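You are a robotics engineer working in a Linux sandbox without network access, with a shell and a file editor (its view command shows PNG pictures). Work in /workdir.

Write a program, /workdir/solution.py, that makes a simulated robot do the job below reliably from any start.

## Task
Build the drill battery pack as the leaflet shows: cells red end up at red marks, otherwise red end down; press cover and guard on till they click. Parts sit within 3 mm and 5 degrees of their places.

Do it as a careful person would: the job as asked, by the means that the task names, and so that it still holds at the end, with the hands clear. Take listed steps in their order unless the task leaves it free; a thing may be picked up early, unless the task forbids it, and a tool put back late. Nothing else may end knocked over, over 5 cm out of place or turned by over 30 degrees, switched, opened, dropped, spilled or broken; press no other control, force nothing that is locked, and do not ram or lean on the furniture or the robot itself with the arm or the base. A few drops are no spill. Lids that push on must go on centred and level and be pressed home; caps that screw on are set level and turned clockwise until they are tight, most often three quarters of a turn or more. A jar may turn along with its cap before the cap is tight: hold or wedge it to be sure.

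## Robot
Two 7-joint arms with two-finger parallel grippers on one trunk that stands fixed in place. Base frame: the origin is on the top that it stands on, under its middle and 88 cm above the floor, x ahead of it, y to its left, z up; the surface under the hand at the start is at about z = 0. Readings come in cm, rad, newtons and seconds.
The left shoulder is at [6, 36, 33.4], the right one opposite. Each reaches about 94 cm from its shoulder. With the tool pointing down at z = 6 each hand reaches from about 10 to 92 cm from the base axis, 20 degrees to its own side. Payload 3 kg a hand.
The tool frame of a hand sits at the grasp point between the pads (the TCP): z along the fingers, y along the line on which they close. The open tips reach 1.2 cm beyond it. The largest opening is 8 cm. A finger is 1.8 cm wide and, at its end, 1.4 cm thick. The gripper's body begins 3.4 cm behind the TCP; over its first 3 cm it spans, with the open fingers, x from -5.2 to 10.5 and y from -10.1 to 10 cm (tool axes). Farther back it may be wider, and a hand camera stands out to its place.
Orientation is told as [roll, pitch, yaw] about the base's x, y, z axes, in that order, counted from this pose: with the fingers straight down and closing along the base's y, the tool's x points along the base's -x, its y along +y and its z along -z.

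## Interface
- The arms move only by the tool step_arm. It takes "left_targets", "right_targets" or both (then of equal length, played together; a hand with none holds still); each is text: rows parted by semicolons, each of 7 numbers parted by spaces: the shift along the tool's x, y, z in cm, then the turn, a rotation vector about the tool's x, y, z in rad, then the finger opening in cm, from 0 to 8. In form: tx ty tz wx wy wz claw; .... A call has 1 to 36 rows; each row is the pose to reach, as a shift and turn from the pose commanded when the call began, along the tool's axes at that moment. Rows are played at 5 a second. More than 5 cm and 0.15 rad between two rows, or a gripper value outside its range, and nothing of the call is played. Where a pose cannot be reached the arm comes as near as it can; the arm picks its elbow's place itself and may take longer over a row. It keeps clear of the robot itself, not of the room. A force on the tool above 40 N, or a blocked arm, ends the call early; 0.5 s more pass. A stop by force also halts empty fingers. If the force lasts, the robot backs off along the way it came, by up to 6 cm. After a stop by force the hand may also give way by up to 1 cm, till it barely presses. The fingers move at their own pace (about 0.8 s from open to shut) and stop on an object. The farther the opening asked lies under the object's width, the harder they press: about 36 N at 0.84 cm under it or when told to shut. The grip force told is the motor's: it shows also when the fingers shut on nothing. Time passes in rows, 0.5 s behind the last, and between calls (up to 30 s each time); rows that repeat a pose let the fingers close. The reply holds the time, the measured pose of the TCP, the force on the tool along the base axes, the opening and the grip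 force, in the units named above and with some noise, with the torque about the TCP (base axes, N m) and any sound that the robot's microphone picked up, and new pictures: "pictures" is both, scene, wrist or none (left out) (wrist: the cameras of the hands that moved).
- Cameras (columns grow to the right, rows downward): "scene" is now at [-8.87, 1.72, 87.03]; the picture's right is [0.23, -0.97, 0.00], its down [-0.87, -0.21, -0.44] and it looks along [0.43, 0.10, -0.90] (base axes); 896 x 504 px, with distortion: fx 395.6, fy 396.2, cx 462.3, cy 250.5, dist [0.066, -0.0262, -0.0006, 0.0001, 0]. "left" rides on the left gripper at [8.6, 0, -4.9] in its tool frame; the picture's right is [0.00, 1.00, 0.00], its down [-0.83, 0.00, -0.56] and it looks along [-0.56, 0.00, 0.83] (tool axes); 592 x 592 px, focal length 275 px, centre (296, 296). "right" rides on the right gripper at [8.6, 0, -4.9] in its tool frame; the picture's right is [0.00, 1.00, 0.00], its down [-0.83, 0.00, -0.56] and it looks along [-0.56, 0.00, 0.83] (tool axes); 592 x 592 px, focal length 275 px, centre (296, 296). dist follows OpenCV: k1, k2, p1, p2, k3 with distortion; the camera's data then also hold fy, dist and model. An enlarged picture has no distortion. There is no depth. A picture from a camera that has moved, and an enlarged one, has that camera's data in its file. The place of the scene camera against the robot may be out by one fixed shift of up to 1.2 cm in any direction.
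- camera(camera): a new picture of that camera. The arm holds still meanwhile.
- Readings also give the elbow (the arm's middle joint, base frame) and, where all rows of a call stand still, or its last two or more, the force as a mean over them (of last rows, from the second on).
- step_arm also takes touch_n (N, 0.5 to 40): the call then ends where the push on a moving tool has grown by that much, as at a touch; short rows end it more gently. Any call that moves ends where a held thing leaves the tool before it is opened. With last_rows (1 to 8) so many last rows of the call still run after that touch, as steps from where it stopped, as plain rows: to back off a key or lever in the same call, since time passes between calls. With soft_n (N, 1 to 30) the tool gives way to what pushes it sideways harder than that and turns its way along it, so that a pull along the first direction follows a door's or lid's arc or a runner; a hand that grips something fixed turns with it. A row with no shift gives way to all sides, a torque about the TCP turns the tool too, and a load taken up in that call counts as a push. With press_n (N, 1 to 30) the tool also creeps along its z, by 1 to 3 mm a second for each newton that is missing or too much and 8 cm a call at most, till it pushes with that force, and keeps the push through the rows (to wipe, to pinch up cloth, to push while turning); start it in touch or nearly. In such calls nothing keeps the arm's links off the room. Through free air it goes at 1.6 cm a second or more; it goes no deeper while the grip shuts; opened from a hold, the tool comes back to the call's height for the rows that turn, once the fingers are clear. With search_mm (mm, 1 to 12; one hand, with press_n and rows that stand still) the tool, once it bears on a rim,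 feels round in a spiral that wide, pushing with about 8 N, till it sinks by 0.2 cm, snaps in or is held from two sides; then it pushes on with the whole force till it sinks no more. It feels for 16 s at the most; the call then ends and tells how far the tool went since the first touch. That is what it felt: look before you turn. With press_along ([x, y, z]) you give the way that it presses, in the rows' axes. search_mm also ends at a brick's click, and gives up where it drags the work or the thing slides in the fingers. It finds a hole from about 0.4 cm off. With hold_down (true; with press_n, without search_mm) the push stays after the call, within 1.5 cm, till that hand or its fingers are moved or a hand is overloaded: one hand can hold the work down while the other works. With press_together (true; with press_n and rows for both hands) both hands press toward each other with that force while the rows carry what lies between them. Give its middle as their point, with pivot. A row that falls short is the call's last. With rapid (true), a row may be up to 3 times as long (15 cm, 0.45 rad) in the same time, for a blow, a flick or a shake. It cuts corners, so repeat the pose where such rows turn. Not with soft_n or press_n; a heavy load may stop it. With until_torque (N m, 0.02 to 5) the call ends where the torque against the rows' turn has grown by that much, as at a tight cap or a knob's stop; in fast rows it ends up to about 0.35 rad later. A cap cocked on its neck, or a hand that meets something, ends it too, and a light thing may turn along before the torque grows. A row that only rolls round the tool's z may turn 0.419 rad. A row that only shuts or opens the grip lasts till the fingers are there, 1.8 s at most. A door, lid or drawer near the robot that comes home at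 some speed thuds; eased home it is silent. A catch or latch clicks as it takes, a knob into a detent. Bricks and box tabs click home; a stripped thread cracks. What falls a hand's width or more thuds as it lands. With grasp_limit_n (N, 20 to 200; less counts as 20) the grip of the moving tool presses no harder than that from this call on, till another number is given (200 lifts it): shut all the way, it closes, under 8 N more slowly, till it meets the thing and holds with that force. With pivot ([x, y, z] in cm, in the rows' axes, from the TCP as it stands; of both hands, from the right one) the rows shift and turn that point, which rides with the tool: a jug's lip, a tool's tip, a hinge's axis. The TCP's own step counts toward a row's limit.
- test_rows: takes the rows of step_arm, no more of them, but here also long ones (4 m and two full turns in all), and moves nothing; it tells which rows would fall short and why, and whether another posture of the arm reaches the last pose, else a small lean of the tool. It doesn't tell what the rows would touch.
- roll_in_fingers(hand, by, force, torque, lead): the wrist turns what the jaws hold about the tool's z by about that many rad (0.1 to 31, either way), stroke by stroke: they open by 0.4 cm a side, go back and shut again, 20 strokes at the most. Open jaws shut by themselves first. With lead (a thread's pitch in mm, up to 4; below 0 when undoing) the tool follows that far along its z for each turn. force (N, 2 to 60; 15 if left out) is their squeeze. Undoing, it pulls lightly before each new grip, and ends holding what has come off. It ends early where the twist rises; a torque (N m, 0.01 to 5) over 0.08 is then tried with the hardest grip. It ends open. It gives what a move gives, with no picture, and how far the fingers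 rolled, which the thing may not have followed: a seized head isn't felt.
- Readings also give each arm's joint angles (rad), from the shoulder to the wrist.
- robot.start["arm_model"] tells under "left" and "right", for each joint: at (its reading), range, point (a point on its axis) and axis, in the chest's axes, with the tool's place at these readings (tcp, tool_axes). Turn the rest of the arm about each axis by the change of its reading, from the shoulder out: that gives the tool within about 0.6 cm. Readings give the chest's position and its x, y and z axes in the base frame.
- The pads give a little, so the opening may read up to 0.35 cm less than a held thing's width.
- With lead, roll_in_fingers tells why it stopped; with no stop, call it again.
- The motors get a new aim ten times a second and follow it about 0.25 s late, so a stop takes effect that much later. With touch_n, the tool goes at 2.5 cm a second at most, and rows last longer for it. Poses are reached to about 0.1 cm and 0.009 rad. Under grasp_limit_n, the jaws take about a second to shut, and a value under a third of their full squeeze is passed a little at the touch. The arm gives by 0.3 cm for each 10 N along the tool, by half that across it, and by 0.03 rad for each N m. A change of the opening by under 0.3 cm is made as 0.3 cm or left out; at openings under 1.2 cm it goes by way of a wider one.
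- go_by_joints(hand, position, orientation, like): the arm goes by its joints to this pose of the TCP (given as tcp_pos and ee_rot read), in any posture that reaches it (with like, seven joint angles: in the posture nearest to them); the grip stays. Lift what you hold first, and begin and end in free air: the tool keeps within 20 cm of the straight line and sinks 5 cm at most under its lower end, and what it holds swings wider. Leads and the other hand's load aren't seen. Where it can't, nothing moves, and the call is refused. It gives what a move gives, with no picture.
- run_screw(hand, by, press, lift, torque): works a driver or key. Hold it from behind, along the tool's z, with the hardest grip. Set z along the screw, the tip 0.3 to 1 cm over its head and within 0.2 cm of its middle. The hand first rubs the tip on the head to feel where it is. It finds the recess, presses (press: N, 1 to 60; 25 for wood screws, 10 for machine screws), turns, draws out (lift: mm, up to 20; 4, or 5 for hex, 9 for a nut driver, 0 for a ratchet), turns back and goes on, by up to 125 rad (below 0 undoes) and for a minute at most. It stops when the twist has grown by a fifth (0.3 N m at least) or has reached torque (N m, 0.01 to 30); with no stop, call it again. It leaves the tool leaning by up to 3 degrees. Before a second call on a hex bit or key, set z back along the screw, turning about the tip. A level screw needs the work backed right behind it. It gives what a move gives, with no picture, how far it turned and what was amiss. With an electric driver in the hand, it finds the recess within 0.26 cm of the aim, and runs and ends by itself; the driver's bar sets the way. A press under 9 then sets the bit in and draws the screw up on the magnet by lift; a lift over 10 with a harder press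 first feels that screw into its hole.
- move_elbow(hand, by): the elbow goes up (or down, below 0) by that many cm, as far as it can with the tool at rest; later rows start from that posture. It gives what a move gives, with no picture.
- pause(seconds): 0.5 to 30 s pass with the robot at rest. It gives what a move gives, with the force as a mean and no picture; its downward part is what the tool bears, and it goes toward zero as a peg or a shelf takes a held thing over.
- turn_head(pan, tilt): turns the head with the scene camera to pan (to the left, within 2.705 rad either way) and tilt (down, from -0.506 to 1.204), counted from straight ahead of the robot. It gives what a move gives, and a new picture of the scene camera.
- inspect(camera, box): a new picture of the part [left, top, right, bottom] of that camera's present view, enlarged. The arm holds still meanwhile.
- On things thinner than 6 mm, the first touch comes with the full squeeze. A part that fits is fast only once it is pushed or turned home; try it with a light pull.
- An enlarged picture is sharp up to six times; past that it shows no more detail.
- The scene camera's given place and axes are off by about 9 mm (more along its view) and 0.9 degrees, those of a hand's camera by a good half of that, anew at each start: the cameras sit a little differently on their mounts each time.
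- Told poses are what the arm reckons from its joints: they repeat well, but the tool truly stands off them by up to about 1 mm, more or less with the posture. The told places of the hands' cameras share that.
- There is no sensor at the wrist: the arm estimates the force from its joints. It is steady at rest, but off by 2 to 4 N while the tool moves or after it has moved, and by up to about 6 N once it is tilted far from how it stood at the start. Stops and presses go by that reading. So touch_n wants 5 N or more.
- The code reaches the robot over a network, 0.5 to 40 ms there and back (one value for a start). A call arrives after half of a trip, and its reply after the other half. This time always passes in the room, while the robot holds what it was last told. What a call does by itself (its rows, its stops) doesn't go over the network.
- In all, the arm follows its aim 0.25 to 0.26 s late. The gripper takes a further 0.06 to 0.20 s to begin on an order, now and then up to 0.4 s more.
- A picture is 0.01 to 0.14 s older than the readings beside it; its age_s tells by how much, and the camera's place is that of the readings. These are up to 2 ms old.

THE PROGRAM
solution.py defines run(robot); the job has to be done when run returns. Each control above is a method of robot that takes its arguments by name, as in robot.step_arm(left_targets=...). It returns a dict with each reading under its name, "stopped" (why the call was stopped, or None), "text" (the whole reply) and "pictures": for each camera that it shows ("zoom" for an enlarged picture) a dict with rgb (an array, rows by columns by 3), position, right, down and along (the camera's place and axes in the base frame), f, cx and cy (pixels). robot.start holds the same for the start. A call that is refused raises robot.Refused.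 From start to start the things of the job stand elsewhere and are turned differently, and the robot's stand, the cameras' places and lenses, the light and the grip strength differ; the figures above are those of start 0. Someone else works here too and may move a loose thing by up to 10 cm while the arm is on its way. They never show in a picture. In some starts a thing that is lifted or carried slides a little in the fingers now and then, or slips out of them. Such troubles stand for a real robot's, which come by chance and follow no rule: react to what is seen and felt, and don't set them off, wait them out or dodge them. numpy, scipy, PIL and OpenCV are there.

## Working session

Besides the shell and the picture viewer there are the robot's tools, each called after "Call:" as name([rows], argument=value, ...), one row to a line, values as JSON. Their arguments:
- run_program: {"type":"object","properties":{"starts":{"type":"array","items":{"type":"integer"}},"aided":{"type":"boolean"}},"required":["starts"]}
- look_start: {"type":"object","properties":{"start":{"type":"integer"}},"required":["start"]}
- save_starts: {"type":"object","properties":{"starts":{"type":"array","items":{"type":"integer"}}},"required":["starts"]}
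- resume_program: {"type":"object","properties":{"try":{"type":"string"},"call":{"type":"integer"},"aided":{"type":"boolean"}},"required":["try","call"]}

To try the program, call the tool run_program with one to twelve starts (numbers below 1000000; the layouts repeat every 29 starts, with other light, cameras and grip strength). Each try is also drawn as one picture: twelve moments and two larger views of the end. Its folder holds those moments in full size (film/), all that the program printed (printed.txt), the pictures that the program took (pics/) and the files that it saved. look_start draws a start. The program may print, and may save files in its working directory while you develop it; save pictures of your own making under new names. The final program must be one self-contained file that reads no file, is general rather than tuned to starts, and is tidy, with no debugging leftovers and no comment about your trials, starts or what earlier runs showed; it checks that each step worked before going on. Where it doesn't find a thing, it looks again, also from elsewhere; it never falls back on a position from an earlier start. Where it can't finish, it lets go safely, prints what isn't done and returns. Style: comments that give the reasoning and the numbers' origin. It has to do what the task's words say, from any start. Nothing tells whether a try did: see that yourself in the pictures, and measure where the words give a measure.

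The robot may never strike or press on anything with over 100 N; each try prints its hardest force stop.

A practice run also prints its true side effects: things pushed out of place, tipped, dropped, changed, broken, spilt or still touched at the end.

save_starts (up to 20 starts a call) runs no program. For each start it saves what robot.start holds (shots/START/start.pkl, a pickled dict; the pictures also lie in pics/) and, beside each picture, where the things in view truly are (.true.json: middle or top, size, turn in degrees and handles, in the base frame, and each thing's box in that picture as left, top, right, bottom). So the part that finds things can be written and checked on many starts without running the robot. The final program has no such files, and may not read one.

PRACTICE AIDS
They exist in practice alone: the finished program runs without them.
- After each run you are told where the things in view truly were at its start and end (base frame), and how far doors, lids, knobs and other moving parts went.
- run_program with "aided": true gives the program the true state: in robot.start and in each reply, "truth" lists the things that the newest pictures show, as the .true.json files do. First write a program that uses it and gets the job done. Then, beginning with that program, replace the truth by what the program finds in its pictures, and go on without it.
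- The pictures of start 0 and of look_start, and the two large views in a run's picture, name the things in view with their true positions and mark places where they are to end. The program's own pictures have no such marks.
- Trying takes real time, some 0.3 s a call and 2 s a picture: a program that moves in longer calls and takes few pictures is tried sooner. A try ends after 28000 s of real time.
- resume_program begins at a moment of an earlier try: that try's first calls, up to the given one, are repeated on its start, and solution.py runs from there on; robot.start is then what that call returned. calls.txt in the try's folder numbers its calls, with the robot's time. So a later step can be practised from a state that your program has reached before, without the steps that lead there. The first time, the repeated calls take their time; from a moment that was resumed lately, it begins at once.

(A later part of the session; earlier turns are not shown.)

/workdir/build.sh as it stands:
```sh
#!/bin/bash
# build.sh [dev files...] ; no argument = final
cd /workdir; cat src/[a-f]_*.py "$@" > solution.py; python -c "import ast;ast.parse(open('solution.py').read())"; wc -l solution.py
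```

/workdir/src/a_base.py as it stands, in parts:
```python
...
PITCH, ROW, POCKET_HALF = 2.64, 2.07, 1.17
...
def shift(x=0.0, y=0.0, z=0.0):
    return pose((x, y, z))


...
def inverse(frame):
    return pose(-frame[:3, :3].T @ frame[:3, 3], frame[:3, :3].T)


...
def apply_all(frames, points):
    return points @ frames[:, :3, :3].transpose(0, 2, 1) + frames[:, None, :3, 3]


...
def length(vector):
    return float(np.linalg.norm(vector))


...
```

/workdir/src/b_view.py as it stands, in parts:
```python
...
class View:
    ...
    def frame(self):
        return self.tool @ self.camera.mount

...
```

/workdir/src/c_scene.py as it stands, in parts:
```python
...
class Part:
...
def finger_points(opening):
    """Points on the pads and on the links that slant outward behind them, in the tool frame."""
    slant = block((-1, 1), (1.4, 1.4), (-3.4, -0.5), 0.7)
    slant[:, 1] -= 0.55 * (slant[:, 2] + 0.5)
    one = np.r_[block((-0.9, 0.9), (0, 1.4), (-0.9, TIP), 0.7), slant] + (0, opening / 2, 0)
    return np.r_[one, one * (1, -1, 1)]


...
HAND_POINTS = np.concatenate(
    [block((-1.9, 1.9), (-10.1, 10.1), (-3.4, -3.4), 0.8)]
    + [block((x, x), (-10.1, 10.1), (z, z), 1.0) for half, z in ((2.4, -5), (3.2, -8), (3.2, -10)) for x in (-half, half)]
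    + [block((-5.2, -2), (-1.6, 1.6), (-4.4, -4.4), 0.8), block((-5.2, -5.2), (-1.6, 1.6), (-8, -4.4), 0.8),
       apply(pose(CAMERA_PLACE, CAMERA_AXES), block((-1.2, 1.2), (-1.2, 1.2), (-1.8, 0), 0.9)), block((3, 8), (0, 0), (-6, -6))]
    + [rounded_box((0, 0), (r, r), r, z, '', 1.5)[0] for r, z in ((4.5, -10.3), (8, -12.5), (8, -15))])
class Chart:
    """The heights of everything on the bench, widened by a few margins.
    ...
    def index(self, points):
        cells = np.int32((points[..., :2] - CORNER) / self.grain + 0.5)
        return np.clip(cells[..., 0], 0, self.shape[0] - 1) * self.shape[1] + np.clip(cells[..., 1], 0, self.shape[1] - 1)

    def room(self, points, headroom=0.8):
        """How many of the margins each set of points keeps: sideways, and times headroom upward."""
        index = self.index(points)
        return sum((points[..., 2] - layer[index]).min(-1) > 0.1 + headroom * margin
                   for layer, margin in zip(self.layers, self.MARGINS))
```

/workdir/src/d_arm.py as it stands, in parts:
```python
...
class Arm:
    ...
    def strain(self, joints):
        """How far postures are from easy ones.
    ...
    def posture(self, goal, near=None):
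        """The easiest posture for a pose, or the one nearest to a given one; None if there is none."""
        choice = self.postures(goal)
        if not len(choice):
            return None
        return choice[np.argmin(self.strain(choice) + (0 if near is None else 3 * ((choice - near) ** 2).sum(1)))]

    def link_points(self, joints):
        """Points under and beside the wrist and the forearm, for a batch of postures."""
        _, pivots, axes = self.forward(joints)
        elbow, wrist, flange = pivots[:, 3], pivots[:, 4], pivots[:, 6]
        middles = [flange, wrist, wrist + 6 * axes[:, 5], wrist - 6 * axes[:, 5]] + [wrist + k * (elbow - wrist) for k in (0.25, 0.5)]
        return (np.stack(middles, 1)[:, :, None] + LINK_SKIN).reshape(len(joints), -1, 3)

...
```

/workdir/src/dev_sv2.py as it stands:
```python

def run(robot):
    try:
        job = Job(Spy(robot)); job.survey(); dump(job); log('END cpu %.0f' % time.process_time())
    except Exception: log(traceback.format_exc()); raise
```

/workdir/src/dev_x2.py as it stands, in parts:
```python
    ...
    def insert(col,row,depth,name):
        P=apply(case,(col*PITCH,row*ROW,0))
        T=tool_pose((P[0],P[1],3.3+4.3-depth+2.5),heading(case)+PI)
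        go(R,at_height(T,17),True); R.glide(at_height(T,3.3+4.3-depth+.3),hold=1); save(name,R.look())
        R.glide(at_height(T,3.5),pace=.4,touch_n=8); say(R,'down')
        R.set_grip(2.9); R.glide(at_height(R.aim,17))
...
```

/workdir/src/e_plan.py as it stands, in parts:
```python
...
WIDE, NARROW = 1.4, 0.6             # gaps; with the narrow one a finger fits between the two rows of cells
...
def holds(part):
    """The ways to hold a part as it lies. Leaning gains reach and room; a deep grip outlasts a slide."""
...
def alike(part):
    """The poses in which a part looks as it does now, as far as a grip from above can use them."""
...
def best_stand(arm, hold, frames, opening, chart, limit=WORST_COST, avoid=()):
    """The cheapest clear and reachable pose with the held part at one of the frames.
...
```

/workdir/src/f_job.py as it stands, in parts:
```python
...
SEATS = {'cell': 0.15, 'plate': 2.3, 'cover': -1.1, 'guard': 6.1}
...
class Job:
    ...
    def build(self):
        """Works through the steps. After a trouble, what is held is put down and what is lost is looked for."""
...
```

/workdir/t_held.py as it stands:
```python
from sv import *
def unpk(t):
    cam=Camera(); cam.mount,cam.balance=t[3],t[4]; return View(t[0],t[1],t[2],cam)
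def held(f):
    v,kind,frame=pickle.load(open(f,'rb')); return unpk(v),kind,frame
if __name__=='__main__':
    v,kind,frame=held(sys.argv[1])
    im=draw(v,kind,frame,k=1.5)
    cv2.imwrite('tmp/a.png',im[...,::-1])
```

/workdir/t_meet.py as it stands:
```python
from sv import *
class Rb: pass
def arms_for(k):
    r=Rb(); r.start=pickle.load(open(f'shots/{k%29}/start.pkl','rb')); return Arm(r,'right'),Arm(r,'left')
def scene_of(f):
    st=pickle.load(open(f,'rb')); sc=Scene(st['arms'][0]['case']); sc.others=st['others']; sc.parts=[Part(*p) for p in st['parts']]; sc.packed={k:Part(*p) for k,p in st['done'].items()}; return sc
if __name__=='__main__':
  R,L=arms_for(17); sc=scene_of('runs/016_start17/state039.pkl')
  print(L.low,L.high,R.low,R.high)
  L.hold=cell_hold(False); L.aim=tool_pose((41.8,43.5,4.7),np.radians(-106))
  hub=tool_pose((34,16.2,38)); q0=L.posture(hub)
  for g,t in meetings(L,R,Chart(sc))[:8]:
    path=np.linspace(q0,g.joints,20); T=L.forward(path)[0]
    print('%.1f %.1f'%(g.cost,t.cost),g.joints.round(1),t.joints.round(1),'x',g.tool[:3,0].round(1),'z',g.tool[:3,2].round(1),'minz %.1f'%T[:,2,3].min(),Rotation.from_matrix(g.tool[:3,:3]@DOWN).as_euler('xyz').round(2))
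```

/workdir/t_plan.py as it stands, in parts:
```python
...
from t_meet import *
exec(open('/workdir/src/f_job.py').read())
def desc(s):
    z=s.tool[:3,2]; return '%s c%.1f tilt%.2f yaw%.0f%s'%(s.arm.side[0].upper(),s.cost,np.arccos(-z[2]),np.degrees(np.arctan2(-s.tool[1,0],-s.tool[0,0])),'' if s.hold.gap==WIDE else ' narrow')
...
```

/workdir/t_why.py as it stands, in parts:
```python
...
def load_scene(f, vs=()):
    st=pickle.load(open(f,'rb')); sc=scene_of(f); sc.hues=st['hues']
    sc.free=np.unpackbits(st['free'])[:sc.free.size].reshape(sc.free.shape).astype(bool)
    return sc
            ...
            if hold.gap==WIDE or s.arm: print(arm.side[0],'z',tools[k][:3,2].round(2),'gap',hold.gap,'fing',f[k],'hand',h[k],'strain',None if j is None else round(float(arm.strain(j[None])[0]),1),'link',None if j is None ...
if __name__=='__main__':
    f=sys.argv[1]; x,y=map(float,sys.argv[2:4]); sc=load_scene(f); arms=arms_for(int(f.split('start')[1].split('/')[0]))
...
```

```bash
cd /workdir && cat > t_hard.py <<'E'
# best pick of every hard part, per state
from t_why import *
exec(open('/workdir/src/f_job.py').read())
from t_plan import desc
def staged(f,kind):
    sc=load_scene(f)
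    if kind=='cell':
        sc.parts=[p for p in sc.parts if p.kind!='cell' or not p.upright]
        sc.packed={(c,1):Part('cell',sc.case@shift(c*PITCH,ROW,.15)) for c in range(-2,3)}
    else:
        order=['plate','cover','guard']; sc.parts=[p for p in sc.parts if p.kind in order[order.index(kind):]]
        sc.packed={k:Part(k,sc.case@shift(z=SEATS[k])) for k in order[:order.index(kind)]}
    return sc
if __name__=='__main__':
  for f in sys.argv[1:]:
    k=int(f.split('start')[1].split('/')[0]); arms=arms_for(k)
    for kind in ('cell','plate','cover','guard'):
        sc=staged(f,kind); ch=Chart(sc)
        for p in sc.parts:
          if p.kind==kind:
            c=[(s.cost+h.cost,s) for h in holds(p) for a in arms for s in [best_stand(a,h,alike(p),h.width+h.gap,ch)] if s.arm]
            c.sort(key=lambda e:e[0])
            if not c or c[0][0]>2.5: print(k%29,p.kind,p.frame[:3,3].round(1),'%.2f'%p.frame[2,2],len(c),[('%.1f'%x,desc(s),'%.1f'%s.hold.cost) for x,s in c[:2]])
E
python t_hard.py runs/020_*/state040.pkl runs/021_*/state*.pkl
```

```text
0 cell [31.5 50.6  1.1] 0.00 9 [('3.0', 'L c1.6 tilt0.34 yaw86', '1.4'), ('3.5', 'L c2.2 tilt0.26 yaw86', '1.3')]
0 guard [41.7  4.6  0.9] 1.00 6 [('7.2', 'R c6.4 tilt0.45 yaw141', '0.8'), ('8.6', 'R c6.4 tilt0.45 yaw141', '2.2')]
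2 cell [47.  45.9  1.1] -0.00 16 [('4.4', 'L c1.9 tilt0.26 yaw-1', '2.5'), ('5.3', 'L c2.7 tilt0.34 yaw-1', '2.6')]
2 cell [46.  14.9  1.1] -0.00 0 []
2 guard [23.9 41.4  0.9] 1.00 16 [('5.3', 'L c3.6 tilt0.65 yaw18', '1.7'), ('6.7', 'L c3.6 tilt0.65 yaw18', '3.1')]
3 guard [44.4 13.8  0.5] 0.96 0 []
8 cell [28.9 46.5  1.1] -0.00 0 []
9 plate [ 20.8 -11.    0.7] 0.99 8 [('2.9', 'L c2.7 tilt0.21 yaw-124', '0.2'), ('3.6', 'L c2.8 tilt0.39 yaw55', '0.8')]
11 cell [34.5 46.8  1.1] -0.00 15 [('3.1', 'L c1.7 tilt0.33 yaw87', '1.4'), ('3.7', 'L c2.4 tilt0.25 yaw87', '1.3')]
11 guard [35.8  0.7  0.9] 1.00 24 [('3.9', 'L c3.6 tilt0.25 yaw-8', '0.2'), ('3.9', 'R c3.6 tilt0.25 yaw-8', '0.2')]
13 cell [30.2 51.2  1.1] 0.00 1 [('17.2', 'L c14.6 tilt0.26 yaw89', '2.5')]
13 guard [43.  17.1  0.9] 1.00 4 [('11.4', 'R c7.3 tilt0.65 yaw-155', '4.1'), ('11.4', 'L c7.3 tilt0.65 yaw-155', '4.1')]
19 cell [36.5 51.8  1.1] -0.00 9 [('5.2', 'L c2.6 tilt0.34 yaw91', '2.6'), ('5.6', 'L c4.2 tilt0.33 yaw93', '1.4')]
26 cell [45.3 15.3  1.1] -0.00 0 []
```

Call:
run_program(starts=[30,34,35,36,43,49,51,52,56,57])

```text
start 30: the program ran to its end; ended at 52 s after 39 calls; force stops 0; side effects: none; picture: runs/022_start30/film.png
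truly, at the start (base frame, cm): pack cell middle [32.3, 39.8, 3.1], turned -90.0 degrees; pack cell middle [32.3, 34.6, 3.1], turned 90.0 degrees; pack cell middle [32.3, 29.4, 3.1], turned -90.0 degrees; pack cell middle [32.3, 24.2, 3.1], turned -90.0 degrees; pack cell middle [32.3, 19.0, 3.1], turned 90.0 degrees; pack cell middle [44.2, 44.4, 2.2], turned -126.0 degrees; pack cell middle [42.6, 37.3, 3.1], turned 66.0 degrees; pack cell middle [38.5, 29.4, 3.1], turned 90.0 degrees; pack cell middle [38.5, 24.2, 3.1], turned 90.0 degrees; pack cell middle [41.3, 16.2, 3.1], turned -123.0 degrees; link plate middle [20.7, -15.2, 3.2], turned 59.0 degrees; pack cover middle [39.2, -17.6, 4.5], turned -95.0 degrees; contact guard middle [20.7, 28.6, 1.7], turned -88.0 degrees; tire inflator air chuck middle [54.0, -3.0, 14.3], turned -90.0 degrees; tire inflator plug middle [69.7, 10.0, 20.0], turned -90.0 degrees; hydraulic press ram middle [57.0, 67.0, 26.8], slid to 0.0 (shut 0.0, open 7.0)
truly, at the end (base frame, cm): pack cell middle [32.3, 39.8, 3.1], turned -90.0 degrees; pack cell middle [32.3, 34.6, 3.1], turned 90.0 degrees; pack cell middle [32.3, 29.4, 3.1], turned -90.0 degrees; pack cell middle [32.3, 24.2, 3.1], turned -90.0 degrees; pack cell middle [32.3, 19.0, 3.1], turned 90.0 degrees; pack cell middle [44.2, 44.4, 2.2], turned -126.0 degrees; pack cell middle [42.6, 37.3, 3.1], turned 66.0 degrees; pack cell middle [38.5, 29.4, 3.1], turned 90.0 degrees; pack cell middle [38.5, 24.2, 3.1], turned 90.0 degrees; pack cell middle [41.3, 16.2, 3.1], turned -123.0 degrees; link plate middle [20.7, -15.2, 3.2], turned 59.0 degrees; pack cover middle [39.2, -17.6, 4.5], turned -95.0 degrees; contact guard middle [20.7, 28.6, 1.7], turned -88.0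 degrees; battery case middle [27.8, 8.0, 3.8], turned -90.0 degrees; hydraulic press ram middle [57.0, 67.0, 26.8], slid to 0.0 (shut 0.0, open 7.0); battery job board middle [31.8, 8.0, 0.8], turned -90.0 degrees
truly, parts that move: hydraulic press ram slides from 0 (shut) to 70 (open) mm: 0 at the start, 0 to 0 on the way, 0 at the end; tire inflator pressure dial turns from 0 (shut) to 120 (open) degrees: 0 at the start, 0 to 0 on the way, 0 at the end; tire inflator start button slides from 0 (shut) to 4 (open) mm: -0 at the start, -0 to -0 on the way, -0 at the end; arbor press lever turns from 0 (shut) to 110 (open) degrees: -0 at the start, -0 to -0 on the way, -0 at the end; arbor press ram slides from 0 (shut) to 60 (open) mm: -0 at the start, -0 to -0 on the way, -0 at the end

start 34: the program ran to its end; ended at 55 s after 40 calls; force stops 0; side effects: none; picture: runs/022_start34/film.png
truly, at the start (base frame, cm): pack cell middle [28.2, 44.2, 3.1], turned 72.0 degrees; pack cell middle [32.3, 39.6, 3.1], turned 90.0 degrees; pack cell middle [32.3, 34.4, 3.1], turned -90.0 degrees; pack cell middle [32.3, 29.2, 3.1], turned -90.0 degrees; pack cell middle [32.3, 24.0, 3.1], turned 90.0 degrees; pack cell middle [38.5, 44.8, 3.1], turned -90.0 degrees; pack cell middle [42.6, 40.1, 3.1], turned -98.0 degrees; pack cell middle [38.5, 34.4, 3.1], turned 90.0 degrees; pack cell middle [38.5, 29.2, 3.1], turned 90.0 degrees; pack cell middle [41.0, 16.9, 3.1], turned -155.0 degrees; link plate middle [22.6, -11.1, 3.2], turned -169.0 degrees; pack cover middle [37.4, -9.2, 4.5], turned -90.0 degrees; contact guard middle [44.6, 44.6, 1.2], turned -77.0 degrees; tire inflator air chuck middle [54.0, 2.0, 14.3], turned -90.0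 degrees; tire inflator plug middle [69.7, 15.0, 20.0], turned -90.0 degrees; tire inflator middle [53.8, 10.0, 8.2], turned -90.0 degrees
truly, at the end (base frame, cm): pack cell middle [28.2, 44.2, 3.1], turned 72.0 degrees; pack cell middle [32.3, 39.6, 3.1], turned 90.0 degrees; pack cell middle [32.3, 34.4, 3.1], turned -90.0 degrees; pack cell middle [32.3, 29.2, 3.1], turned -90.0 degrees; pack cell middle [32.3, 24.0, 3.1], turned 90.0 degrees; pack cell middle [38.5, 44.8, 3.1], turned -90.0 degrees; pack cell middle [42.6, 40.1, 3.1], turned -98.0 degrees; pack cell middle [38.5, 34.4, 3.1], turned 90.0 degrees; pack cell middle [38.5, 29.2, 3.1], turned 90.0 degrees; pack cell middle [41.0, 16.9, 3.1], turned -155.0 degrees; link plate middle [22.6, -11.1, 3.2], turned -169.0 degrees; pack cover middle [37.4, -9.2, 4.5], turned -90.0 degrees; contact guard middle [44.6, 44.6, 1.2], turned -77.0 degrees; battery case middle [27.8, 13.0, 3.8], turned -90.0 degrees; battery job board middle [31.8, 13.0, 0.8], turned -90.0 degrees; tire inflator pressure dial middle [47.2, 15.5, 6.0], turned to 0.0 degrees (shut 0.0, open 120.0)
truly, parts that move: tire inflator start button slides from 0 (shut) to 4 (open) mm: -0 at the start, -0 to -0 on the way, -0 at the end; tire inflator pressure dial turns from 0 (shut) to 120 (open) degrees: 0 at the start, 0 to 0 on the way, 0 at the end; hydraulic press ram slides from 0 (shut) to 70 (open) mm: 0 at the start, 0 to 0 on the way, 0 at the end; arbor press lever turns from 0 (shut) to 110 (open) degrees: -0 at the start, -0 to -0 on the way, -0 at the end; bench vise moving jaw slides from -40 (shut) to 59 (open) mm: 0 at the start, 0 to 0 on the way, 0 at the end

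start 35: the program ran to its end; ended at 55 s after 40 calls; force stops 0; side effects: none; picture: runs/022_start35/film.png
truly, at the start (base frame, cm): pack cell middle [29.2, 46.1, 3.1], turned 121.0 degrees; pack cell middle [32.3, 39.6, 3.1], turned 90.0 degrees; pack cell middle [32.3, 34.4, 3.1], turned -90.0 degrees; pack cell middle [32.3, 29.2, 3.1], turned -90.0 degrees; pack cell middle [32.3, 24.0, 3.1], turned 90.0 degrees; pack cell middle [42.2, 46.5, 3.1], turned -89.0 degrees; pack cell middle [38.5, 39.6, 3.1], turned -90.0 degrees; pack cell middle [38.5, 34.4, 3.1], turned 90.0 degrees; pack cell middle [38.5, 29.2, 3.1], turned 90.0 degrees; pack cell middle [37.9, 17.4, 3.1], turned 5.0 degrees; link plate middle [19.9, -6.7, 3.1], turned 87.0 degrees; pack cover middle [40.3, -11.3, 4.5], turned 88.0 degrees; contact guard middle [42.9, 20.7, 1.7], turned 87.0 degrees; tire inflator air chuck middle [54.0, 2.0, 14.3], turned -90.0 degrees; tire inflator middle [53.8, 10.0, 8.2], turned -90.0 degrees; tire inflator start button middle [47.9, 10.0, 4.8], slid to -0.0 (shut 0.0, open 0.4)
truly, at the end (base frame, cm): pack cell middle [29.2, 46.1, 3.1], turned 121.0 degrees; pack cell middle [32.3, 39.6, 3.1], turned 90.0 degrees; pack cell middle [32.3, 34.4, 3.1], turned -90.0 degrees; pack cell middle [32.3, 29.2, 3.1], turned -90.0 degrees; pack cell middle [32.3, 24.0, 3.1], turned 90.0 degrees; pack cell middle [42.2, 46.5, 3.1], turned -89.0 degrees; pack cell middle [38.5, 39.6, 3.1], turned -90.0 degrees; pack cell middle [38.5, 34.4, 3.1], turned 90.0 degrees; pack cell middle [38.5, 29.2, 3.1], turned 90.0 degrees; pack cell middle [37.9, 17.4, 3.1], turned 5.0 degrees; link plate middle [19.9, -6.7, 3.1], turned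 87.0 degrees; pack cover middle [40.3, -11.3, 4.5], turned 88.0 degrees; contact guard middle [42.9, 20.7, 1.7], turned 87.0 degrees; battery case middle [27.8, 13.0, 3.8], turned -90.0 degrees; battery job board middle [31.8, 13.0, 0.8], turned -90.0 degrees; tire inflator pressure dial middle [47.2, 15.5, 6.0], turned to 0.0 degrees (shut 0.0, open 120.0)
truly, parts that move: tire inflator start button slides from 0 (shut) to 4 (open) mm: -0 at the start, -0 to -0 on the way, -0 at the end; tire inflator pressure dial turns from 0 (shut) to 120 (open) degrees: 0 at the start, 0 to 0 on the way, 0 at the end; hydraulic press ram slides from 0 (shut) to 70 (open) mm: 0 at the start, 0 to 0 on the way, 0 at the end; bench vise moving jaw slides from -40 (shut) to 59 (open) mm: 0 at the start, 0 to 0 on the way, 0 at the end

start 36: the program ran to its end; ended at 58 s after 40 calls; force stops 0; side effects: none; picture: runs/022_start36/film.png
truly, at the start (base frame, cm): pack cell middle [32.3, 34.8, 3.1], turned -90.0 degrees; pack cell middle [32.3, 29.6, 3.1], turned 90.0 degrees; pack cell middle [32.3, 24.4, 3.1], turned -90.0 degrees; pack cell middle [32.3, 19.2, 3.1], turned -90.0 degrees; pack cell middle [32.3, 14.0, 3.1], turned 90.0 degrees; pack cell middle [38.5, 34.8, 3.1], turned -90.0 degrees; pack cell middle [38.5, 29.6, 3.1], turned -90.0 degrees; pack cell middle [38.5, 24.4, 3.1], turned 90.0 degrees; pack cell middle [38.5, 19.2, 3.1], turned 90.0 degrees; pack cell middle [46.0, 19.4, 1.1], turned 93.0 degrees; link plate middle [20.0, -15.0, 3.1], turned 158.0 degrees; pack cover middle [39.0, -17.6, 4.5], turned 92.0 degrees; contact guard middle [24.2, 17.0, 1.7], turned 2.0 degrees; hydraulic press ram middle [57.0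, 62.0, 26.8], slid to 0.0 (shut 0.0, open 7.0); tire inflator air chuck middle [54.0, -8.0, 14.3], turned -90.0 degrees; tire inflator plug middle [69.7, 5.0, 20.0], turned -90.0 degrees
truly, at the end (base frame, cm): pack cell middle [32.3, 34.8, 3.1], turned -90.0 degrees; pack cell middle [32.3, 29.6, 3.1], turned 90.0 degrees; pack cell middle [32.3, 24.4, 3.1], turned -90.0 degrees; pack cell middle [32.3, 19.2, 3.1], turned -90.0 degrees; pack cell middle [32.3, 14.0, 3.1], turned 90.0 degrees; pack cell middle [38.5, 34.8, 3.1], turned -90.0 degrees; pack cell middle [38.5, 29.6, 3.1], turned -90.0 degrees; pack cell middle [38.5, 24.4, 3.1], turned 90.0 degrees; pack cell middle [38.5, 19.2, 3.1], turned 90.0 degrees; pack cell middle [46.0, 19.4, 1.1], turned 93.0 degrees; link plate middle [20.0, -15.0, 3.1], turned 158.0 degrees; pack cover middle [39.0, -17.6, 4.5], turned 92.0 degrees; contact guard middle [24.2, 17.0, 1.7], turned 2.0 degrees; battery case middle [27.8, 3.0, 3.8], turned -90.0 degrees; battery job board middle [31.8, 3.0, 0.8], turned -90.0 degrees; tire inflator pressure dial middle [47.2, 5.5, 6.0], turned to 0.0 degrees (shut 0.0, open 120.0)
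truly, parts that move: hydraulic press ram slides from 0 (shut) to 70 (open) mm: 0 at the start, 0 to 0 on the way, 0 at the end; tire inflator pressure dial turns from 0 (shut) to 120 (open) degrees: 0 at the start, 0 to 0 on the way, 0 at the end; tire inflator start button slides from 0 (shut) to 4 (open) mm: -0 at the start, -0 to -0 on the way, -0 at the end; arbor press lever turns from 0 (shut) to 110 (open) degrees: -0 at the start, -0 to -0 on the way, -0 at the end; arbor press ram slides from 0 (shut) to 60 (open) mm: -0 at the start, -0 to -0 on the way, -0 at the end

start 43: the program ran to its end; ended at 55 s after 40 calls; force stops 0; side effects: none; picture: runs/022_start43/film.png
truly, at the start (base frame, cm): pack cell middle [28.7, 49.4, 2.2], turned 60.0 degrees; pack cell middle [32.3, 39.6, 3.1], turned 90.0 degrees; pack cell middle [28.6, 33.6, 3.1], turned 131.0 degrees; pack cell middle [32.3, 29.2, 3.1], turned -90.0 degrees; pack cell middle [32.3, 24.0, 3.1], turned 90.0 degrees; pack cell middle [35.5, 48.9, 2.2], turned -100.0 degrees; pack cell middle [46.2, 42.5, 1.1], turned 88.0 degrees; pack cell middle [38.5, 34.4, 3.1], turned 90.0 degrees; pack cell middle [38.5, 29.2, 3.1], turned 90.0 degrees; pack cell middle [40.4, 18.5, 3.1], turned -55.0 degrees; link plate middle [19.4, -11.0, 3.0], turned -26.0 degrees; pack cover middle [37.4, -9.2, 4.5], turned -90.0 degrees; contact guard middle [20.3, 29.8, 1.6], turned 32.0 degrees; tire inflator plug middle [69.7, 15.0, 20.0], turned -90.0 degrees; tire inflator air chuck middle [54.0, 2.0, 14.3], turned -90.0 degrees; tire inflator middle [53.8, 10.0, 8.2], turned -90.0 degrees
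truly, at the end (base frame, cm): pack cell middle [28.7, 49.4, 2.2], turned 60.0 degrees; pack cell middle [32.3, 39.6, 3.1], turned 90.0 degrees; pack cell middle [28.6, 33.6, 3.1], turned 131.0 degrees; pack cell middle [32.3, 29.2, 3.1], turned -90.0 degrees; pack cell middle [32.3, 24.0, 3.1], turned 90.0 degrees; pack cell middle [35.5, 48.9, 2.2], turned -100.0 degrees; pack cell middle [46.2, 42.5, 1.1], turned 88.0 degrees; pack cell middle [38.5, 34.4, 3.1], turned 90.0 degrees; pack cell middle [38.5, 29.2, 3.1], turned 90.0 degrees; pack cell middle [40.4, 18.5, 3.1], turned -55.0 degrees; link plate middle [19.4, -11.0, 3.0], turned -26.0 degrees; pack cover middle [37.4, -9.2, 4.5], turned -90.0 degrees; contact guard middle [20.3, 29.8, 1.6], turned 32.0 degrees; battery case middle [27.8, 13.0, 3.8], turned -90.0 degrees; battery job board middle [31.8, 13.0, 0.8], turned -90.0 degrees; tire inflator pressure dial middle [47.2, 15.5, 6.0], turned to 0.0 degrees (shut 0.0, open 120.0)
truly, parts that move: hydraulic press ram slides from 0 (shut) to 70 (open) mm: 0 at the start, 0 to 0 on the way, 0 at the end; tire inflator pressure dial turns from 0 (shut) to 120 (open) degrees: 0 at the start, 0 to 0 on the way, 0 at the end; tire inflator start button slides from 0 (shut) to 4 (open) mm: -0 at the start, -0 to -0 on the way, -0 at the end

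start 49: the program ran to its end; ended at 55 s after 40 calls; force stops 0; side effects: none; picture: runs/022_start49/film.png
truly, at the start (base frame, cm): pack cell middle [32.3, 44.8, 3.1], turned -90.0 degrees; pack cell middle [32.3, 39.6, 3.1], turned 90.0 degrees; pack cell middle [29.3, 35.7, 3.1], turned 129.0 degrees; pack cell middle [32.3, 29.2, 3.1], turned -90.0 degrees; pack cell middle [32.3, 24.0, 3.1], turned 90.0 degrees; pack cell middle [37.3, 49.0, 2.2], turned 109.0 degrees; pack cell middle [46.3, 40.9, 1.1], turned 91.0 degrees; pack cell middle [38.5, 34.4, 3.1], turned 90.0 degrees; pack cell middle [38.5, 29.2, 3.1], turned 90.0 degrees; pack cell middle [46.2, 23.8, 1.1], turned -90.0 degrees; link plate middle [21.6, -9.7, 3.2], turned -34.0 degrees; pack cover middle [37.4, -9.2, 4.5], turned -90.0 degrees; contact guard middle [44.4, 14.9, 1.3], turned -33.0 degrees; tire inflator plug middle [69.7, 15.0, 20.0], turned -90.0 degrees; tire inflator air chuck middle [54.0, 2.0, 14.3], turned -90.0 degrees; hydraulic press ram middle [57.0, 72.0, 26.8], slid to 0.0 (shut 0.0, open 7.0)
truly, at the end (base frame, cm): pack cell middle [32.3, 44.8, 3.1], turned -90.0 degrees; pack cell middle [32.3, 39.6, 3.1], turned 90.0 degrees; pack cell middle [29.3, 35.7, 3.1], turned 129.0 degrees; pack cell middle [32.3, 29.2, 3.1], turned -90.0 degrees; pack cell middle [32.3, 24.0, 3.1], turned 90.0 degrees; pack cell middle [37.3, 49.0, 2.2], turned 109.0 degrees; pack cell middle [46.3, 40.9, 1.1], turned 91.0 degrees; pack cell middle [38.5, 34.4, 3.1], turned 90.0 degrees; pack cell middle [38.5, 29.2, 3.1], turned 90.0 degrees; pack cell middle [46.2, 23.8, 1.1], turned -90.0 degrees; link plate middle [21.6, -9.7, 3.2], turned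 -34.0 degrees; pack cover middle [37.4, -9.2, 4.5], turned -90.0 degrees; contact guard middle [44.4, 14.9, 1.3], turned -33.0 degrees; battery case middle [27.8, 13.0, 3.8], turned -90.0 degrees; battery job board middle [31.8, 13.0, 0.8], turned -90.0 degrees; tire inflator pressure dial middle [47.2, 15.5, 6.0], turned to 0.0 degrees (shut 0.0, open 120.0)
truly, parts that move: hydraulic press ram slides from 0 (shut) to 70 (open) mm: 0 at the start, 0 to 0 on the way, 0 at the end; tire inflator start button slides from 0 (shut) to 4 (open) mm: -0 at the start, -0 to -0 on the way, -0 at the end; tire inflator pressure dial turns from 0 (shut) to 120 (open) degrees: 0 at the start, 0 to 0 on the way, 0 at the end; bench vise moving jaw slides from -40 (shut) to 59 (open) mm: 0 at the start, 0 to 0 on the way, 0 at the end

start 51: the program ran to its end; ended at 54 s after 39 calls; force stops 0; side effects: none; picture: runs/022_start51/film.png
truly, at the start (base frame, cm): pack cell middle [36.0, 49.3, 2.2], turned 142.0 degrees; pack cell middle [32.3, 39.6, 3.1], turned 90.0 degrees; pack cell middle [32.3, 34.4, 3.1], turned -90.0 degrees; pack cell middle [32.3, 29.2, 3.1], turned -90.0 degrees; pack cell middle [32.3, 24.0, 3.1], turned 90.0 degrees; pack cell middle [38.5, 44.8, 3.1], turned -90.0 degrees; pack cell middle [38.5, 39.6, 3.1], turned -90.0 degrees; pack cell middle [38.5, 34.4, 3.1], turned 90.0 degrees; pack cell middle [38.5, 29.2, 3.1], turned 90.0 degrees; pack cell middle [35.0, 16.8, 3.1], turned 157.0 degrees; link plate middle [23.7, -4.5, 3.2], turned 33.0 degrees; pack cover middle [37.4, -9.2, 4.5], turned -90.0 degrees; contact guard middle [42.7, 8.7, 1.7], turned 60.0 degrees; tire inflator plug middle [69.7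, 15.0, 20.0], turned -90.0 degrees; tire inflator air chuck middle [54.0, 2.0, 14.3], turned -90.0 degrees; tire inflator middle [53.8, 10.0, 8.2], turned -90.0 degrees
truly, at the end (base frame, cm): pack cell middle [36.0, 49.3, 2.2], turned 142.0 degrees; pack cell middle [32.3, 39.6, 3.1], turned 90.0 degrees; pack cell middle [32.3, 34.4, 3.1], turned -90.0 degrees; pack cell middle [32.3, 29.2, 3.1], turned -90.0 degrees; pack cell middle [32.3, 24.0, 3.1], turned 90.0 degrees; pack cell middle [38.5, 44.8, 3.1], turned -90.0 degrees; pack cell middle [38.5, 39.6, 3.1], turned -90.0 degrees; pack cell middle [38.5, 34.4, 3.1], turned 90.0 degrees; pack cell middle [38.5, 29.2, 3.1], turned 90.0 degrees; pack cell middle [35.0, 16.8, 3.1], turned 157.0 degrees; link plate middle [23.7, -4.5, 3.2], turned 33.0 degrees; pack cover middle [37.4, -9.2, 4.5], turned -90.0 degrees; contact guard middle [42.7, 8.7, 1.7], turned 60.0 degrees; battery case middle [27.8, 13.0, 3.8], turned -90.0 degrees; battery job board middle [31.8, 13.0, 0.8], turned -90.0 degrees; tire inflator pressure dial middle [47.2, 15.5, 6.0], turned to 0.0 degrees (shut 0.0, open 120.0)
truly, parts that move: tire inflator pressure dial turns from 0 (shut) to 120 (open) degrees: 0 at the start, 0 to 0 on the way, 0 at the end; tire inflator start button slides from 0 (shut) to 4 (open) mm: -0 at the start, -0 to -0 on the way, -0 at the end; hydraulic press ram slides from 0 (shut) to 70 (open) mm: 0 at the start, 0 to 0 on the way, 0 at the end; arbor press lever turns from 0 (shut) to 110 (open) degrees: -0 at the start, -0 to -0 on the way, -0 at the end; bench vise moving jaw slides from -40 (shut) to 59 (open) mm: 0 at the start, 0 to 0 on the way, 0 at the end

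start 52: the program ran to its end; ended at 55 s after 40 calls; force stops 0; side effects: none; picture: runs/022_start52/film.png
truly, at the start (base frame, cm): pack cell middle [29.7, 49.2, 2.2], turned -66.0 degrees; pack cell middle [32.3, 39.6, 3.1], turned 90.0 degrees; pack cell middle [28.4, 31.0, 3.1], turned 84.0 degrees; pack cell middle [32.3, 29.2, 3.1], turned -90.0 degrees; pack cell middle [32.3, 24.0, 3.1], turned 90.0 degrees; pack cell middle [36.1, 49.3, 2.2], turned -134.0 degrees; pack cell middle [38.5, 39.6, 3.1], turned -90.0 degrees; pack cell middle [38.5, 34.4, 3.1], turned 90.0 degrees; pack cell middle [38.5, 29.2, 3.1], turned 90.0 degrees; pack cell middle [44.2, 20.8, 2.2], turned -39.0 degrees; link plate middle [19.8, -11.2, 3.1], turned -140.0 degrees; pack cover middle [39.0, -5.6, 4.5], turned -78.0 degrees; contact guard middle [41.1, 13.9, 1.7], turned 110.0 degrees; tire inflator air chuck middle [54.0, 2.0, 14.3], turned -90.0 degrees; ball pressurizer cap middle [65.0, 37.0, 22.8], turned 90.0 degrees; tennis ball middle [65.0, 37.0, 17.9], turned -170.0 degrees
truly, at the end (base frame, cm): pack cell middle [29.7, 49.2, 2.2], turned -66.0 degrees; pack cell middle [32.3, 39.6, 3.1], turned 90.0 degrees; pack cell middle [28.4, 31.0, 3.1], turned 84.0 degrees; pack cell middle [32.3, 29.2, 3.1], turned -90.0 degrees; pack cell middle [32.3, 24.0, 3.1], turned 90.0 degrees; pack cell middle [36.1, 49.3, 2.2], turned -134.0 degrees; pack cell middle [38.5, 39.6, 3.1], turned -90.0 degrees; pack cell middle [38.5, 34.4, 3.1], turned 90.0 degrees; pack cell middle [38.5, 29.2, 3.1], turned 90.0 degrees; pack cell middle [44.2, 20.8, 2.2], turned -39.0 degrees; link plate middle [19.8, -11.2, 3.1], turned -140.0 degrees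; pack cover middle [39.0, -5.6, 4.5], turned -78.0 degrees; contact guard middle [41.1, 13.9, 1.7], turned 110.0 degrees; battery case middle [27.8, 13.0, 3.8], turned -90.0 degrees; battery job board middle [31.8, 13.0, 0.8], turned -90.0 degrees; tire inflator pressure dial middle [47.2, 15.5, 6.0], turned to 0.0 degrees (shut 0.0, open 120.0)
truly, parts that move: hydraulic press ram slides from 0 (shut) to 70 (open) mm: 0 at the start, 0 to 0 on the way, 0 at the end; tire inflator pressure dial turns from 0 (shut) to 120 (open) degrees: 0 at the start, 0 to 0 on the way, 0 at the end; tire inflator start button slides from 0 (shut) to 4 (open) mm: -0 at the start, -0 to -0 on the way, -0 at the end; arbor press lever turns from 0 (shut) to 110 (open) degrees: -0 at the start, -0 to -0 on the way, -0 at the end; bench vise moving jaw slides from -40 (shut) to 59 (open) mm: 0 at the start, 0 to 0 on the way, 0 at the end

start 56: the program ran to its end; ended at 56 s after 40 calls; force stops 0; side effects: none; picture: runs/022_start56/film.png
truly, at the start (base frame, cm): pack cell middle [32.3, 44.8, 3.1], turned -90.0 degrees; pack cell middle [32.3, 39.6, 3.1], turned 90.0 degrees; pack cell middle [32.3, 34.4, 3.1], turned -90.0 degrees; pack cell middle [32.3, 29.2, 3.1], turned -90.0 degrees; pack cell middle [38.5, 44.8, 3.1], turned -90.0 degrees; pack cell middle [41.5, 39.5, 3.1], turned -135.0 degrees; pack cell middle [38.5, 34.4, 3.1], turned 90.0 degrees; pack cell middle [38.5, 29.2, 3.1], turned 90.0 degrees; pack cell middle [40.0, 17.1, 3.1], turned 3.0 degrees; link plate middle [19.2, -7.8, 3.0], turned -43.0 degrees; pack cover middle [37.4, -9.2, 4.5], turned -90.0 degrees; tire inflator air chuck middle [54.0, 2.0, 14.3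], turned -90.0 degrees; tire inflator middle [53.8, 10.0, 8.2], turned -90.0 degrees; tire inflator plug middle [69.7, 15.0, 20.0], turned -90.0 degrees; tire inflator start button middle [47.9, 10.0, 4.8], slid to -0.0 (shut 0.0, open 0.4); tire inflator hose middle [54.1, -10.4, 6.2]
truly, at the end (base frame, cm): pack cell middle [32.3, 44.8, 3.1], turned -90.0 degrees; pack cell middle [32.3, 39.6, 3.1], turned 90.0 degrees; pack cell middle [32.3, 34.4, 3.1], turned -90.0 degrees; pack cell middle [32.3, 29.2, 3.1], turned -90.0 degrees; pack cell middle [32.3, 24.0, 3.1], turned 90.0 degrees; pack cell middle [38.5, 44.8, 3.1], turned -90.0 degrees; pack cell middle [41.5, 39.5, 3.1], turned -135.0 degrees; pack cell middle [38.5, 34.4, 3.1], turned 90.0 degrees; pack cell middle [38.5, 29.2, 3.1], turned 90.0 degrees; pack cell middle [40.0, 17.1, 3.1], turned 3.0 degrees; link plate middle [19.2, -7.8, 3.0], turned -43.0 degrees; pack cover middle [37.4, -9.2, 4.5], turned -90.0 degrees; contact guard middle [19.3, 28.2, 1.2], turned 86.0 degrees; battery case middle [27.8, 13.0, 3.8], turned -90.0 degrees; battery job board middle [31.8, 13.0, 0.8], turned -90.0 degrees; tire inflator pressure dial middle [47.2, 15.5, 6.0], turned to 0.0 degrees (shut 0.0, open 120.0)
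truly, parts that move: tire inflator start button slides from 0 (shut) to 4 (open) mm: -0 at the start, -0 to -0 on the way, -0 at the end; hydraulic press ram slides from 0 (shut) to 70 (open) mm: 0 at the start, 0 to 0 on the way, 0 at the end; tire inflator pressure dial turns from 0 (shut) to 120 (open) degrees: 0 at the start, 0 to 0 on the way, 0 at the end; arbor press lever turns from 0 (shut) to 110 (open) degrees: -0 at the start, -0 to -0 on the way, -0 at the end

start 57: the program ran to its end; ended at 55 s after 39 calls; force stops 0; side effects: none; picture: runs/022_start57/film.png
truly, at the start (base frame, cm): pack cell middle [32.3, 44.8, 3.1], turned -90.0 degrees; pack cell middle [32.3, 39.6, 3.1], turned 90.0 degrees; pack cell middle [32.3, 34.4, 3.1], turned -90.0 degrees; pack cell middle [32.3, 29.2, 3.1], turned -90.0 degrees; pack cell middle [32.3, 24.0, 3.1], turned 90.0 degrees; pack cell middle [38.5, 44.8, 3.1], turned -90.0 degrees; pack cell middle [38.5, 39.6, 3.1], turned -90.0 degrees; pack cell middle [38.5, 34.4, 3.1], turned 90.0 degrees; pack cell middle [38.5, 29.2, 3.1], turned 90.0 degrees; pack cell middle [39.9, 20.9, 3.1], turned -53.0 degrees; link plate middle [18.6, -10.6, 3.0], turned 33.0 degrees; pack cover middle [37.4, -9.2, 4.5], turned -90.0 degrees; contact guard middle [20.2, 31.2, 1.5], turned 29.0 degrees; tire inflator air chuck middle [54.0, 2.0, 14.3], turned -90.0 degrees; tire inflator plug middle [69.7, 15.0, 20.0], turned -90.0 degrees; tire inflator middle [53.8, 10.0, 8.2], turned -90.0 degrees
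truly, at the end (base frame, cm): pack cell middle [32.3, 44.8, 3.1], turned -90.0 degrees; pack cell middle [32.3, 39.6, 3.1], turned 90.0 degrees; pack cell middle [32.3, 34.4, 3.1], turned -90.0 degrees; pack cell middle [32.3, 29.2, 3.1], turned -90.0 degrees; pack cell middle [32.3, 24.0, 3.1], turned 90.0 degrees; pack cell middle [38.5, 44.8, 3.1], turned -90.0 degrees; pack cell middle [38.5, 39.6, 3.1], turned -90.0 degrees; pack cell middle [38.5, 34.4, 3.1], turned 90.0 degrees; pack cell middle [38.5, 29.2, 3.1], turned 90.0 degrees; pack cell middle [39.9, 20.9, 3.1], turned -53.0 degrees; link plate middle [18.6, -10.6, 3.0], turned 33.0 degrees; pack cover middle [37.4, -9.2, 4.5], turned -90.0 degrees; contact guard middle [20.2, 31.2, 1.5], turned 29.0 degrees; battery case middle [27.8, 13.0, 3.8], turned -90.0 degrees; battery job board middle [31.8, 13.0, 0.8], turned -90.0 degrees; tire inflator pressure dial middle [47.2, 15.5, 6.0], turned to 0.0 degrees (shut 0.0, open 120.0)
truly, parts that move: tire inflator start button slides from 0 (shut) to 4 (open) mm: -0 at the start, -0 to -0 on the way, -0 at the end; tire inflator pressure dial turns from 0 (shut) to 120 (open) degrees: 0 at the start, 0 to 0 on the way, 0 at the end; bench vise moving jaw slides from -40 (shut) to 59 (open) mm: 0 at the start, 0 to 0 on the way, 0 at the end; arbor press ram slides from 0 (shut) to 60 (open) mm: -0 at the start, -0 to -0 on the way, -0 at the end
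```

```bash
cd /workdir
grep -c 'found True' runs/022_*/log.txt | tr '\n' ' '; python t_hard.py runs/022_*/state*.pkl
```

```text
runs/022_start30/log.txt:1 runs/022_start34/log.txt:1 runs/022_start35/log.txt:1 runs/022_start36/log.txt:0 runs/022_start43/log.txt:1 runs/022_start49/log.txt:1 runs/022_start51/log.txt:1 runs/022_start52/log.txt:1 runs/022_start56/log.txt:1 runs/022_start57/log.txt:0 5 guard [44.3 44.5  0.5] 0.94 4 [('4.3', 'L c2.6 tilt0.31 yaw-166', '1.7'), ('5.0', 'L c1.9 tilt0.31 yaw-166', '3.1')]
6 plate [20.4 -6.7  0.9] 0.98 3 [('3.4', 'L c1.7 tilt0.44 yaw-3', '1.7'), ('3.4', 'R c1.7 tilt0.44 yaw-3', '1.7')]
6 guard [42.9 20.7  0.9] 1.00 12 [('5.7', 'R c4.0 tilt0.65 yaw177', '1.7'), ('6.7', 'L c5.0 tilt0.65 yaw177', '1.7')]
14 guard [20.6 29.8  0.9] 0.91 0 []
20 cell [46.2 23.8  1.1] -0.00 21 [('3.0', 'L c1.7 tilt0.25 yaw-0', '1.3'), ('3.5', 'L c2.1 tilt0.34 yaw-2', '1.4')]
20 guard [44.2 14.8  0.6] 0.96 0 []
22 guard [42.7  8.7  1. ] 1.00 0 []
23 plate [ 20.  -11.2   0.8] 0.99 4 [('2.7', 'L c1.9 tilt0.38 yaw38', '0.8'), ('2.8', 'L c2.0 tilt0.38 yaw-142', '0.8')]
23 guard [41.2 13.9  0.9] 1.00 12 [('7.9', 'R c7.0 tilt0.45 yaw-160', '0.8'), ('8.1', 'L c7.3 tilt0.45 yaw-160', '0.8')]
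27 guard [19.5 28.2  0.5] 0.93 4 [('3.3', 'R c1.6 tilt0.28 yaw-4', '1.7'), ('4.7', 'R c1.6 tilt0.28 yaw-4', '3.1')]
28 guard [20.4 31.2  0.7] 0.92 0 []
```

```bash
cd /workdir && grep -h 'found\|REFUSED\|TROUBLE' runs/022_start36/log.txt runs/022_start57/log.txt | cut -c1-500; cat > tmp/g1.py <<'E'
import sys; sys.path.insert(0,'/workdir')
from t_hard import *
def whyg(f,kind='guard',near=None):
    k=int(f.split('start')[1].split('/')[0]); arms=arms_for(k); sc=staged(f,kind); ch=Chart(sc)
    p=min([p for p in sc.parts if p.kind==kind],key=lambda p:0 if near is None else length(p.frame[:2,3]-near)); print(k%29,p.frame.round(2)[:3])
    for h in holds(p):
        if h.gap!=WIDE: continue
        t=np.array(alike(p))[:1]@inverse(h.frame); F=apply_all(t,finger_points(h.width+h.gap)); P=apply_all(t,HAND_POINTS)
        fr,hr=ch.room(F,0)[0],ch.room(P)[0]; gap=P[0,:,2]-ch.layers[0][ch.index(P[0])]; j=gap.argmin(); fg=F[0,:,2]-ch.layers[0][ch.index(F[0])]
        if gap[j]>-1 and fg.min()>-.3:
            st=[None if q is None else (round(float(a.strain(q[None])[0]),1),int(ch.room(a.link_points(q[None]))[0])) for a in arms for q in [a.posture(t[0])]]
            print('z',t[0,:3,2].round(2),'x',t[0,:3,0].round(2),'c%.1f'%h.cost,'f %d %.2f'%(fr,fg.min()),'h %d %.2f'%(hr,gap[j]),HAND_POINTS[j].round(1),P[0,j].round(1),st)
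    return sc,p
if __name__=='__main__':
    for f in sys.argv[1:]: whyg(glob.glob(f'/workdir/runs/02*_start{f}/state*.pkl')[0])
E
python tmp/g1.py 43 57 32 49 51
```

```text
 found False [('gu', 24.1, 16.8, 1.0), ('ce', 32.3, 19.1, 1.0), ('ce', 32.3, 24.3, 1.0), ('ce', 38.4, 29.5, 1.0), ('ce', 32.3, 34.6, 1.0), ('ce', 46.0, 19.4, 0.0), ('ce', 32.3, 29.4, -1.0), ('ce', 32.3, 13.9, -1.0), ('ce', 38.4, 34.7, 1.0)]
 found False [('co', 37.6, -9.2, 1.0), ('gu', 20.4, 31.2, 0.92), ('ce', 32.3, 44.9, 1.0), ('ce', 38.5, 44.9, 1.0), ('ce', 38.5, 39.7, 1.0), ('ce', 32.2, 34.4, 1.0), ('ce', 32.3, 29.3, 1.0), ('ce', 39.9, 20.9, 1.0), ('ce', 32.3, 39.8, -1.0), ('ce', 32.2, 24.0, -1.0), ('ce', 38.4, 29.3, -1.0), ('ce', 38.3, 34.5, -1.0)]
14 [[ 0.79 -0.45 -0.41 20.6 ]
 [ 0.5   0.87  0.01 29.8 ]
 [ 0.35 -0.21  0.91  0.89]]
z [-0.15 -0.31 -0.94] x [-0.88 -0.39  0.27] c1.7 f 2 0.34 h 0 -0.88 [  7.1   3.6 -12.5] [13.9 34.1 15.4] [(0.0, 0), (2.8, 3)]
28 [[ 0.82 -0.44 -0.38 20.36]
 [ 0.45  0.89 -0.04 31.24]
 [ 0.36 -0.14  0.92  0.71]]
z [-0.19 -0.24 -0.95] x [-0.88 -0.39  0.28] c1.7 f 2 0.33 h 1 1.23 [  7.6   2.5 -12.5] [14.3 33.4 16. ] [(0.0, 0), (2.4, 4)]
z [-0.19 -0.24 -0.95] x [-0.88 -0.39  0.28] c3.1 f 2 0.66 h 1 0.55 [  7.6   2.5 -12.5] [14.2 33.4 16.3] [(0.0, 0), (2.5, 4)]
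3 [[-0.43 -0.86  0.28 44.35]
 [ 0.89 -0.45 -0.02 13.78]
 [ 0.14  0.24  0.96  0.5 ]]
20 [[-0.81 -0.51  0.28 44.2 ]
 [ 0.54 -0.84  0.05 14.85]
 [ 0.21  0.19  0.96  0.58]]
22 [[ 0.51 -0.86 -0.   42.72]
 [ 0.86  0.51 -0.    8.68]
 [ 0.   -0.    1.    0.98]]
```

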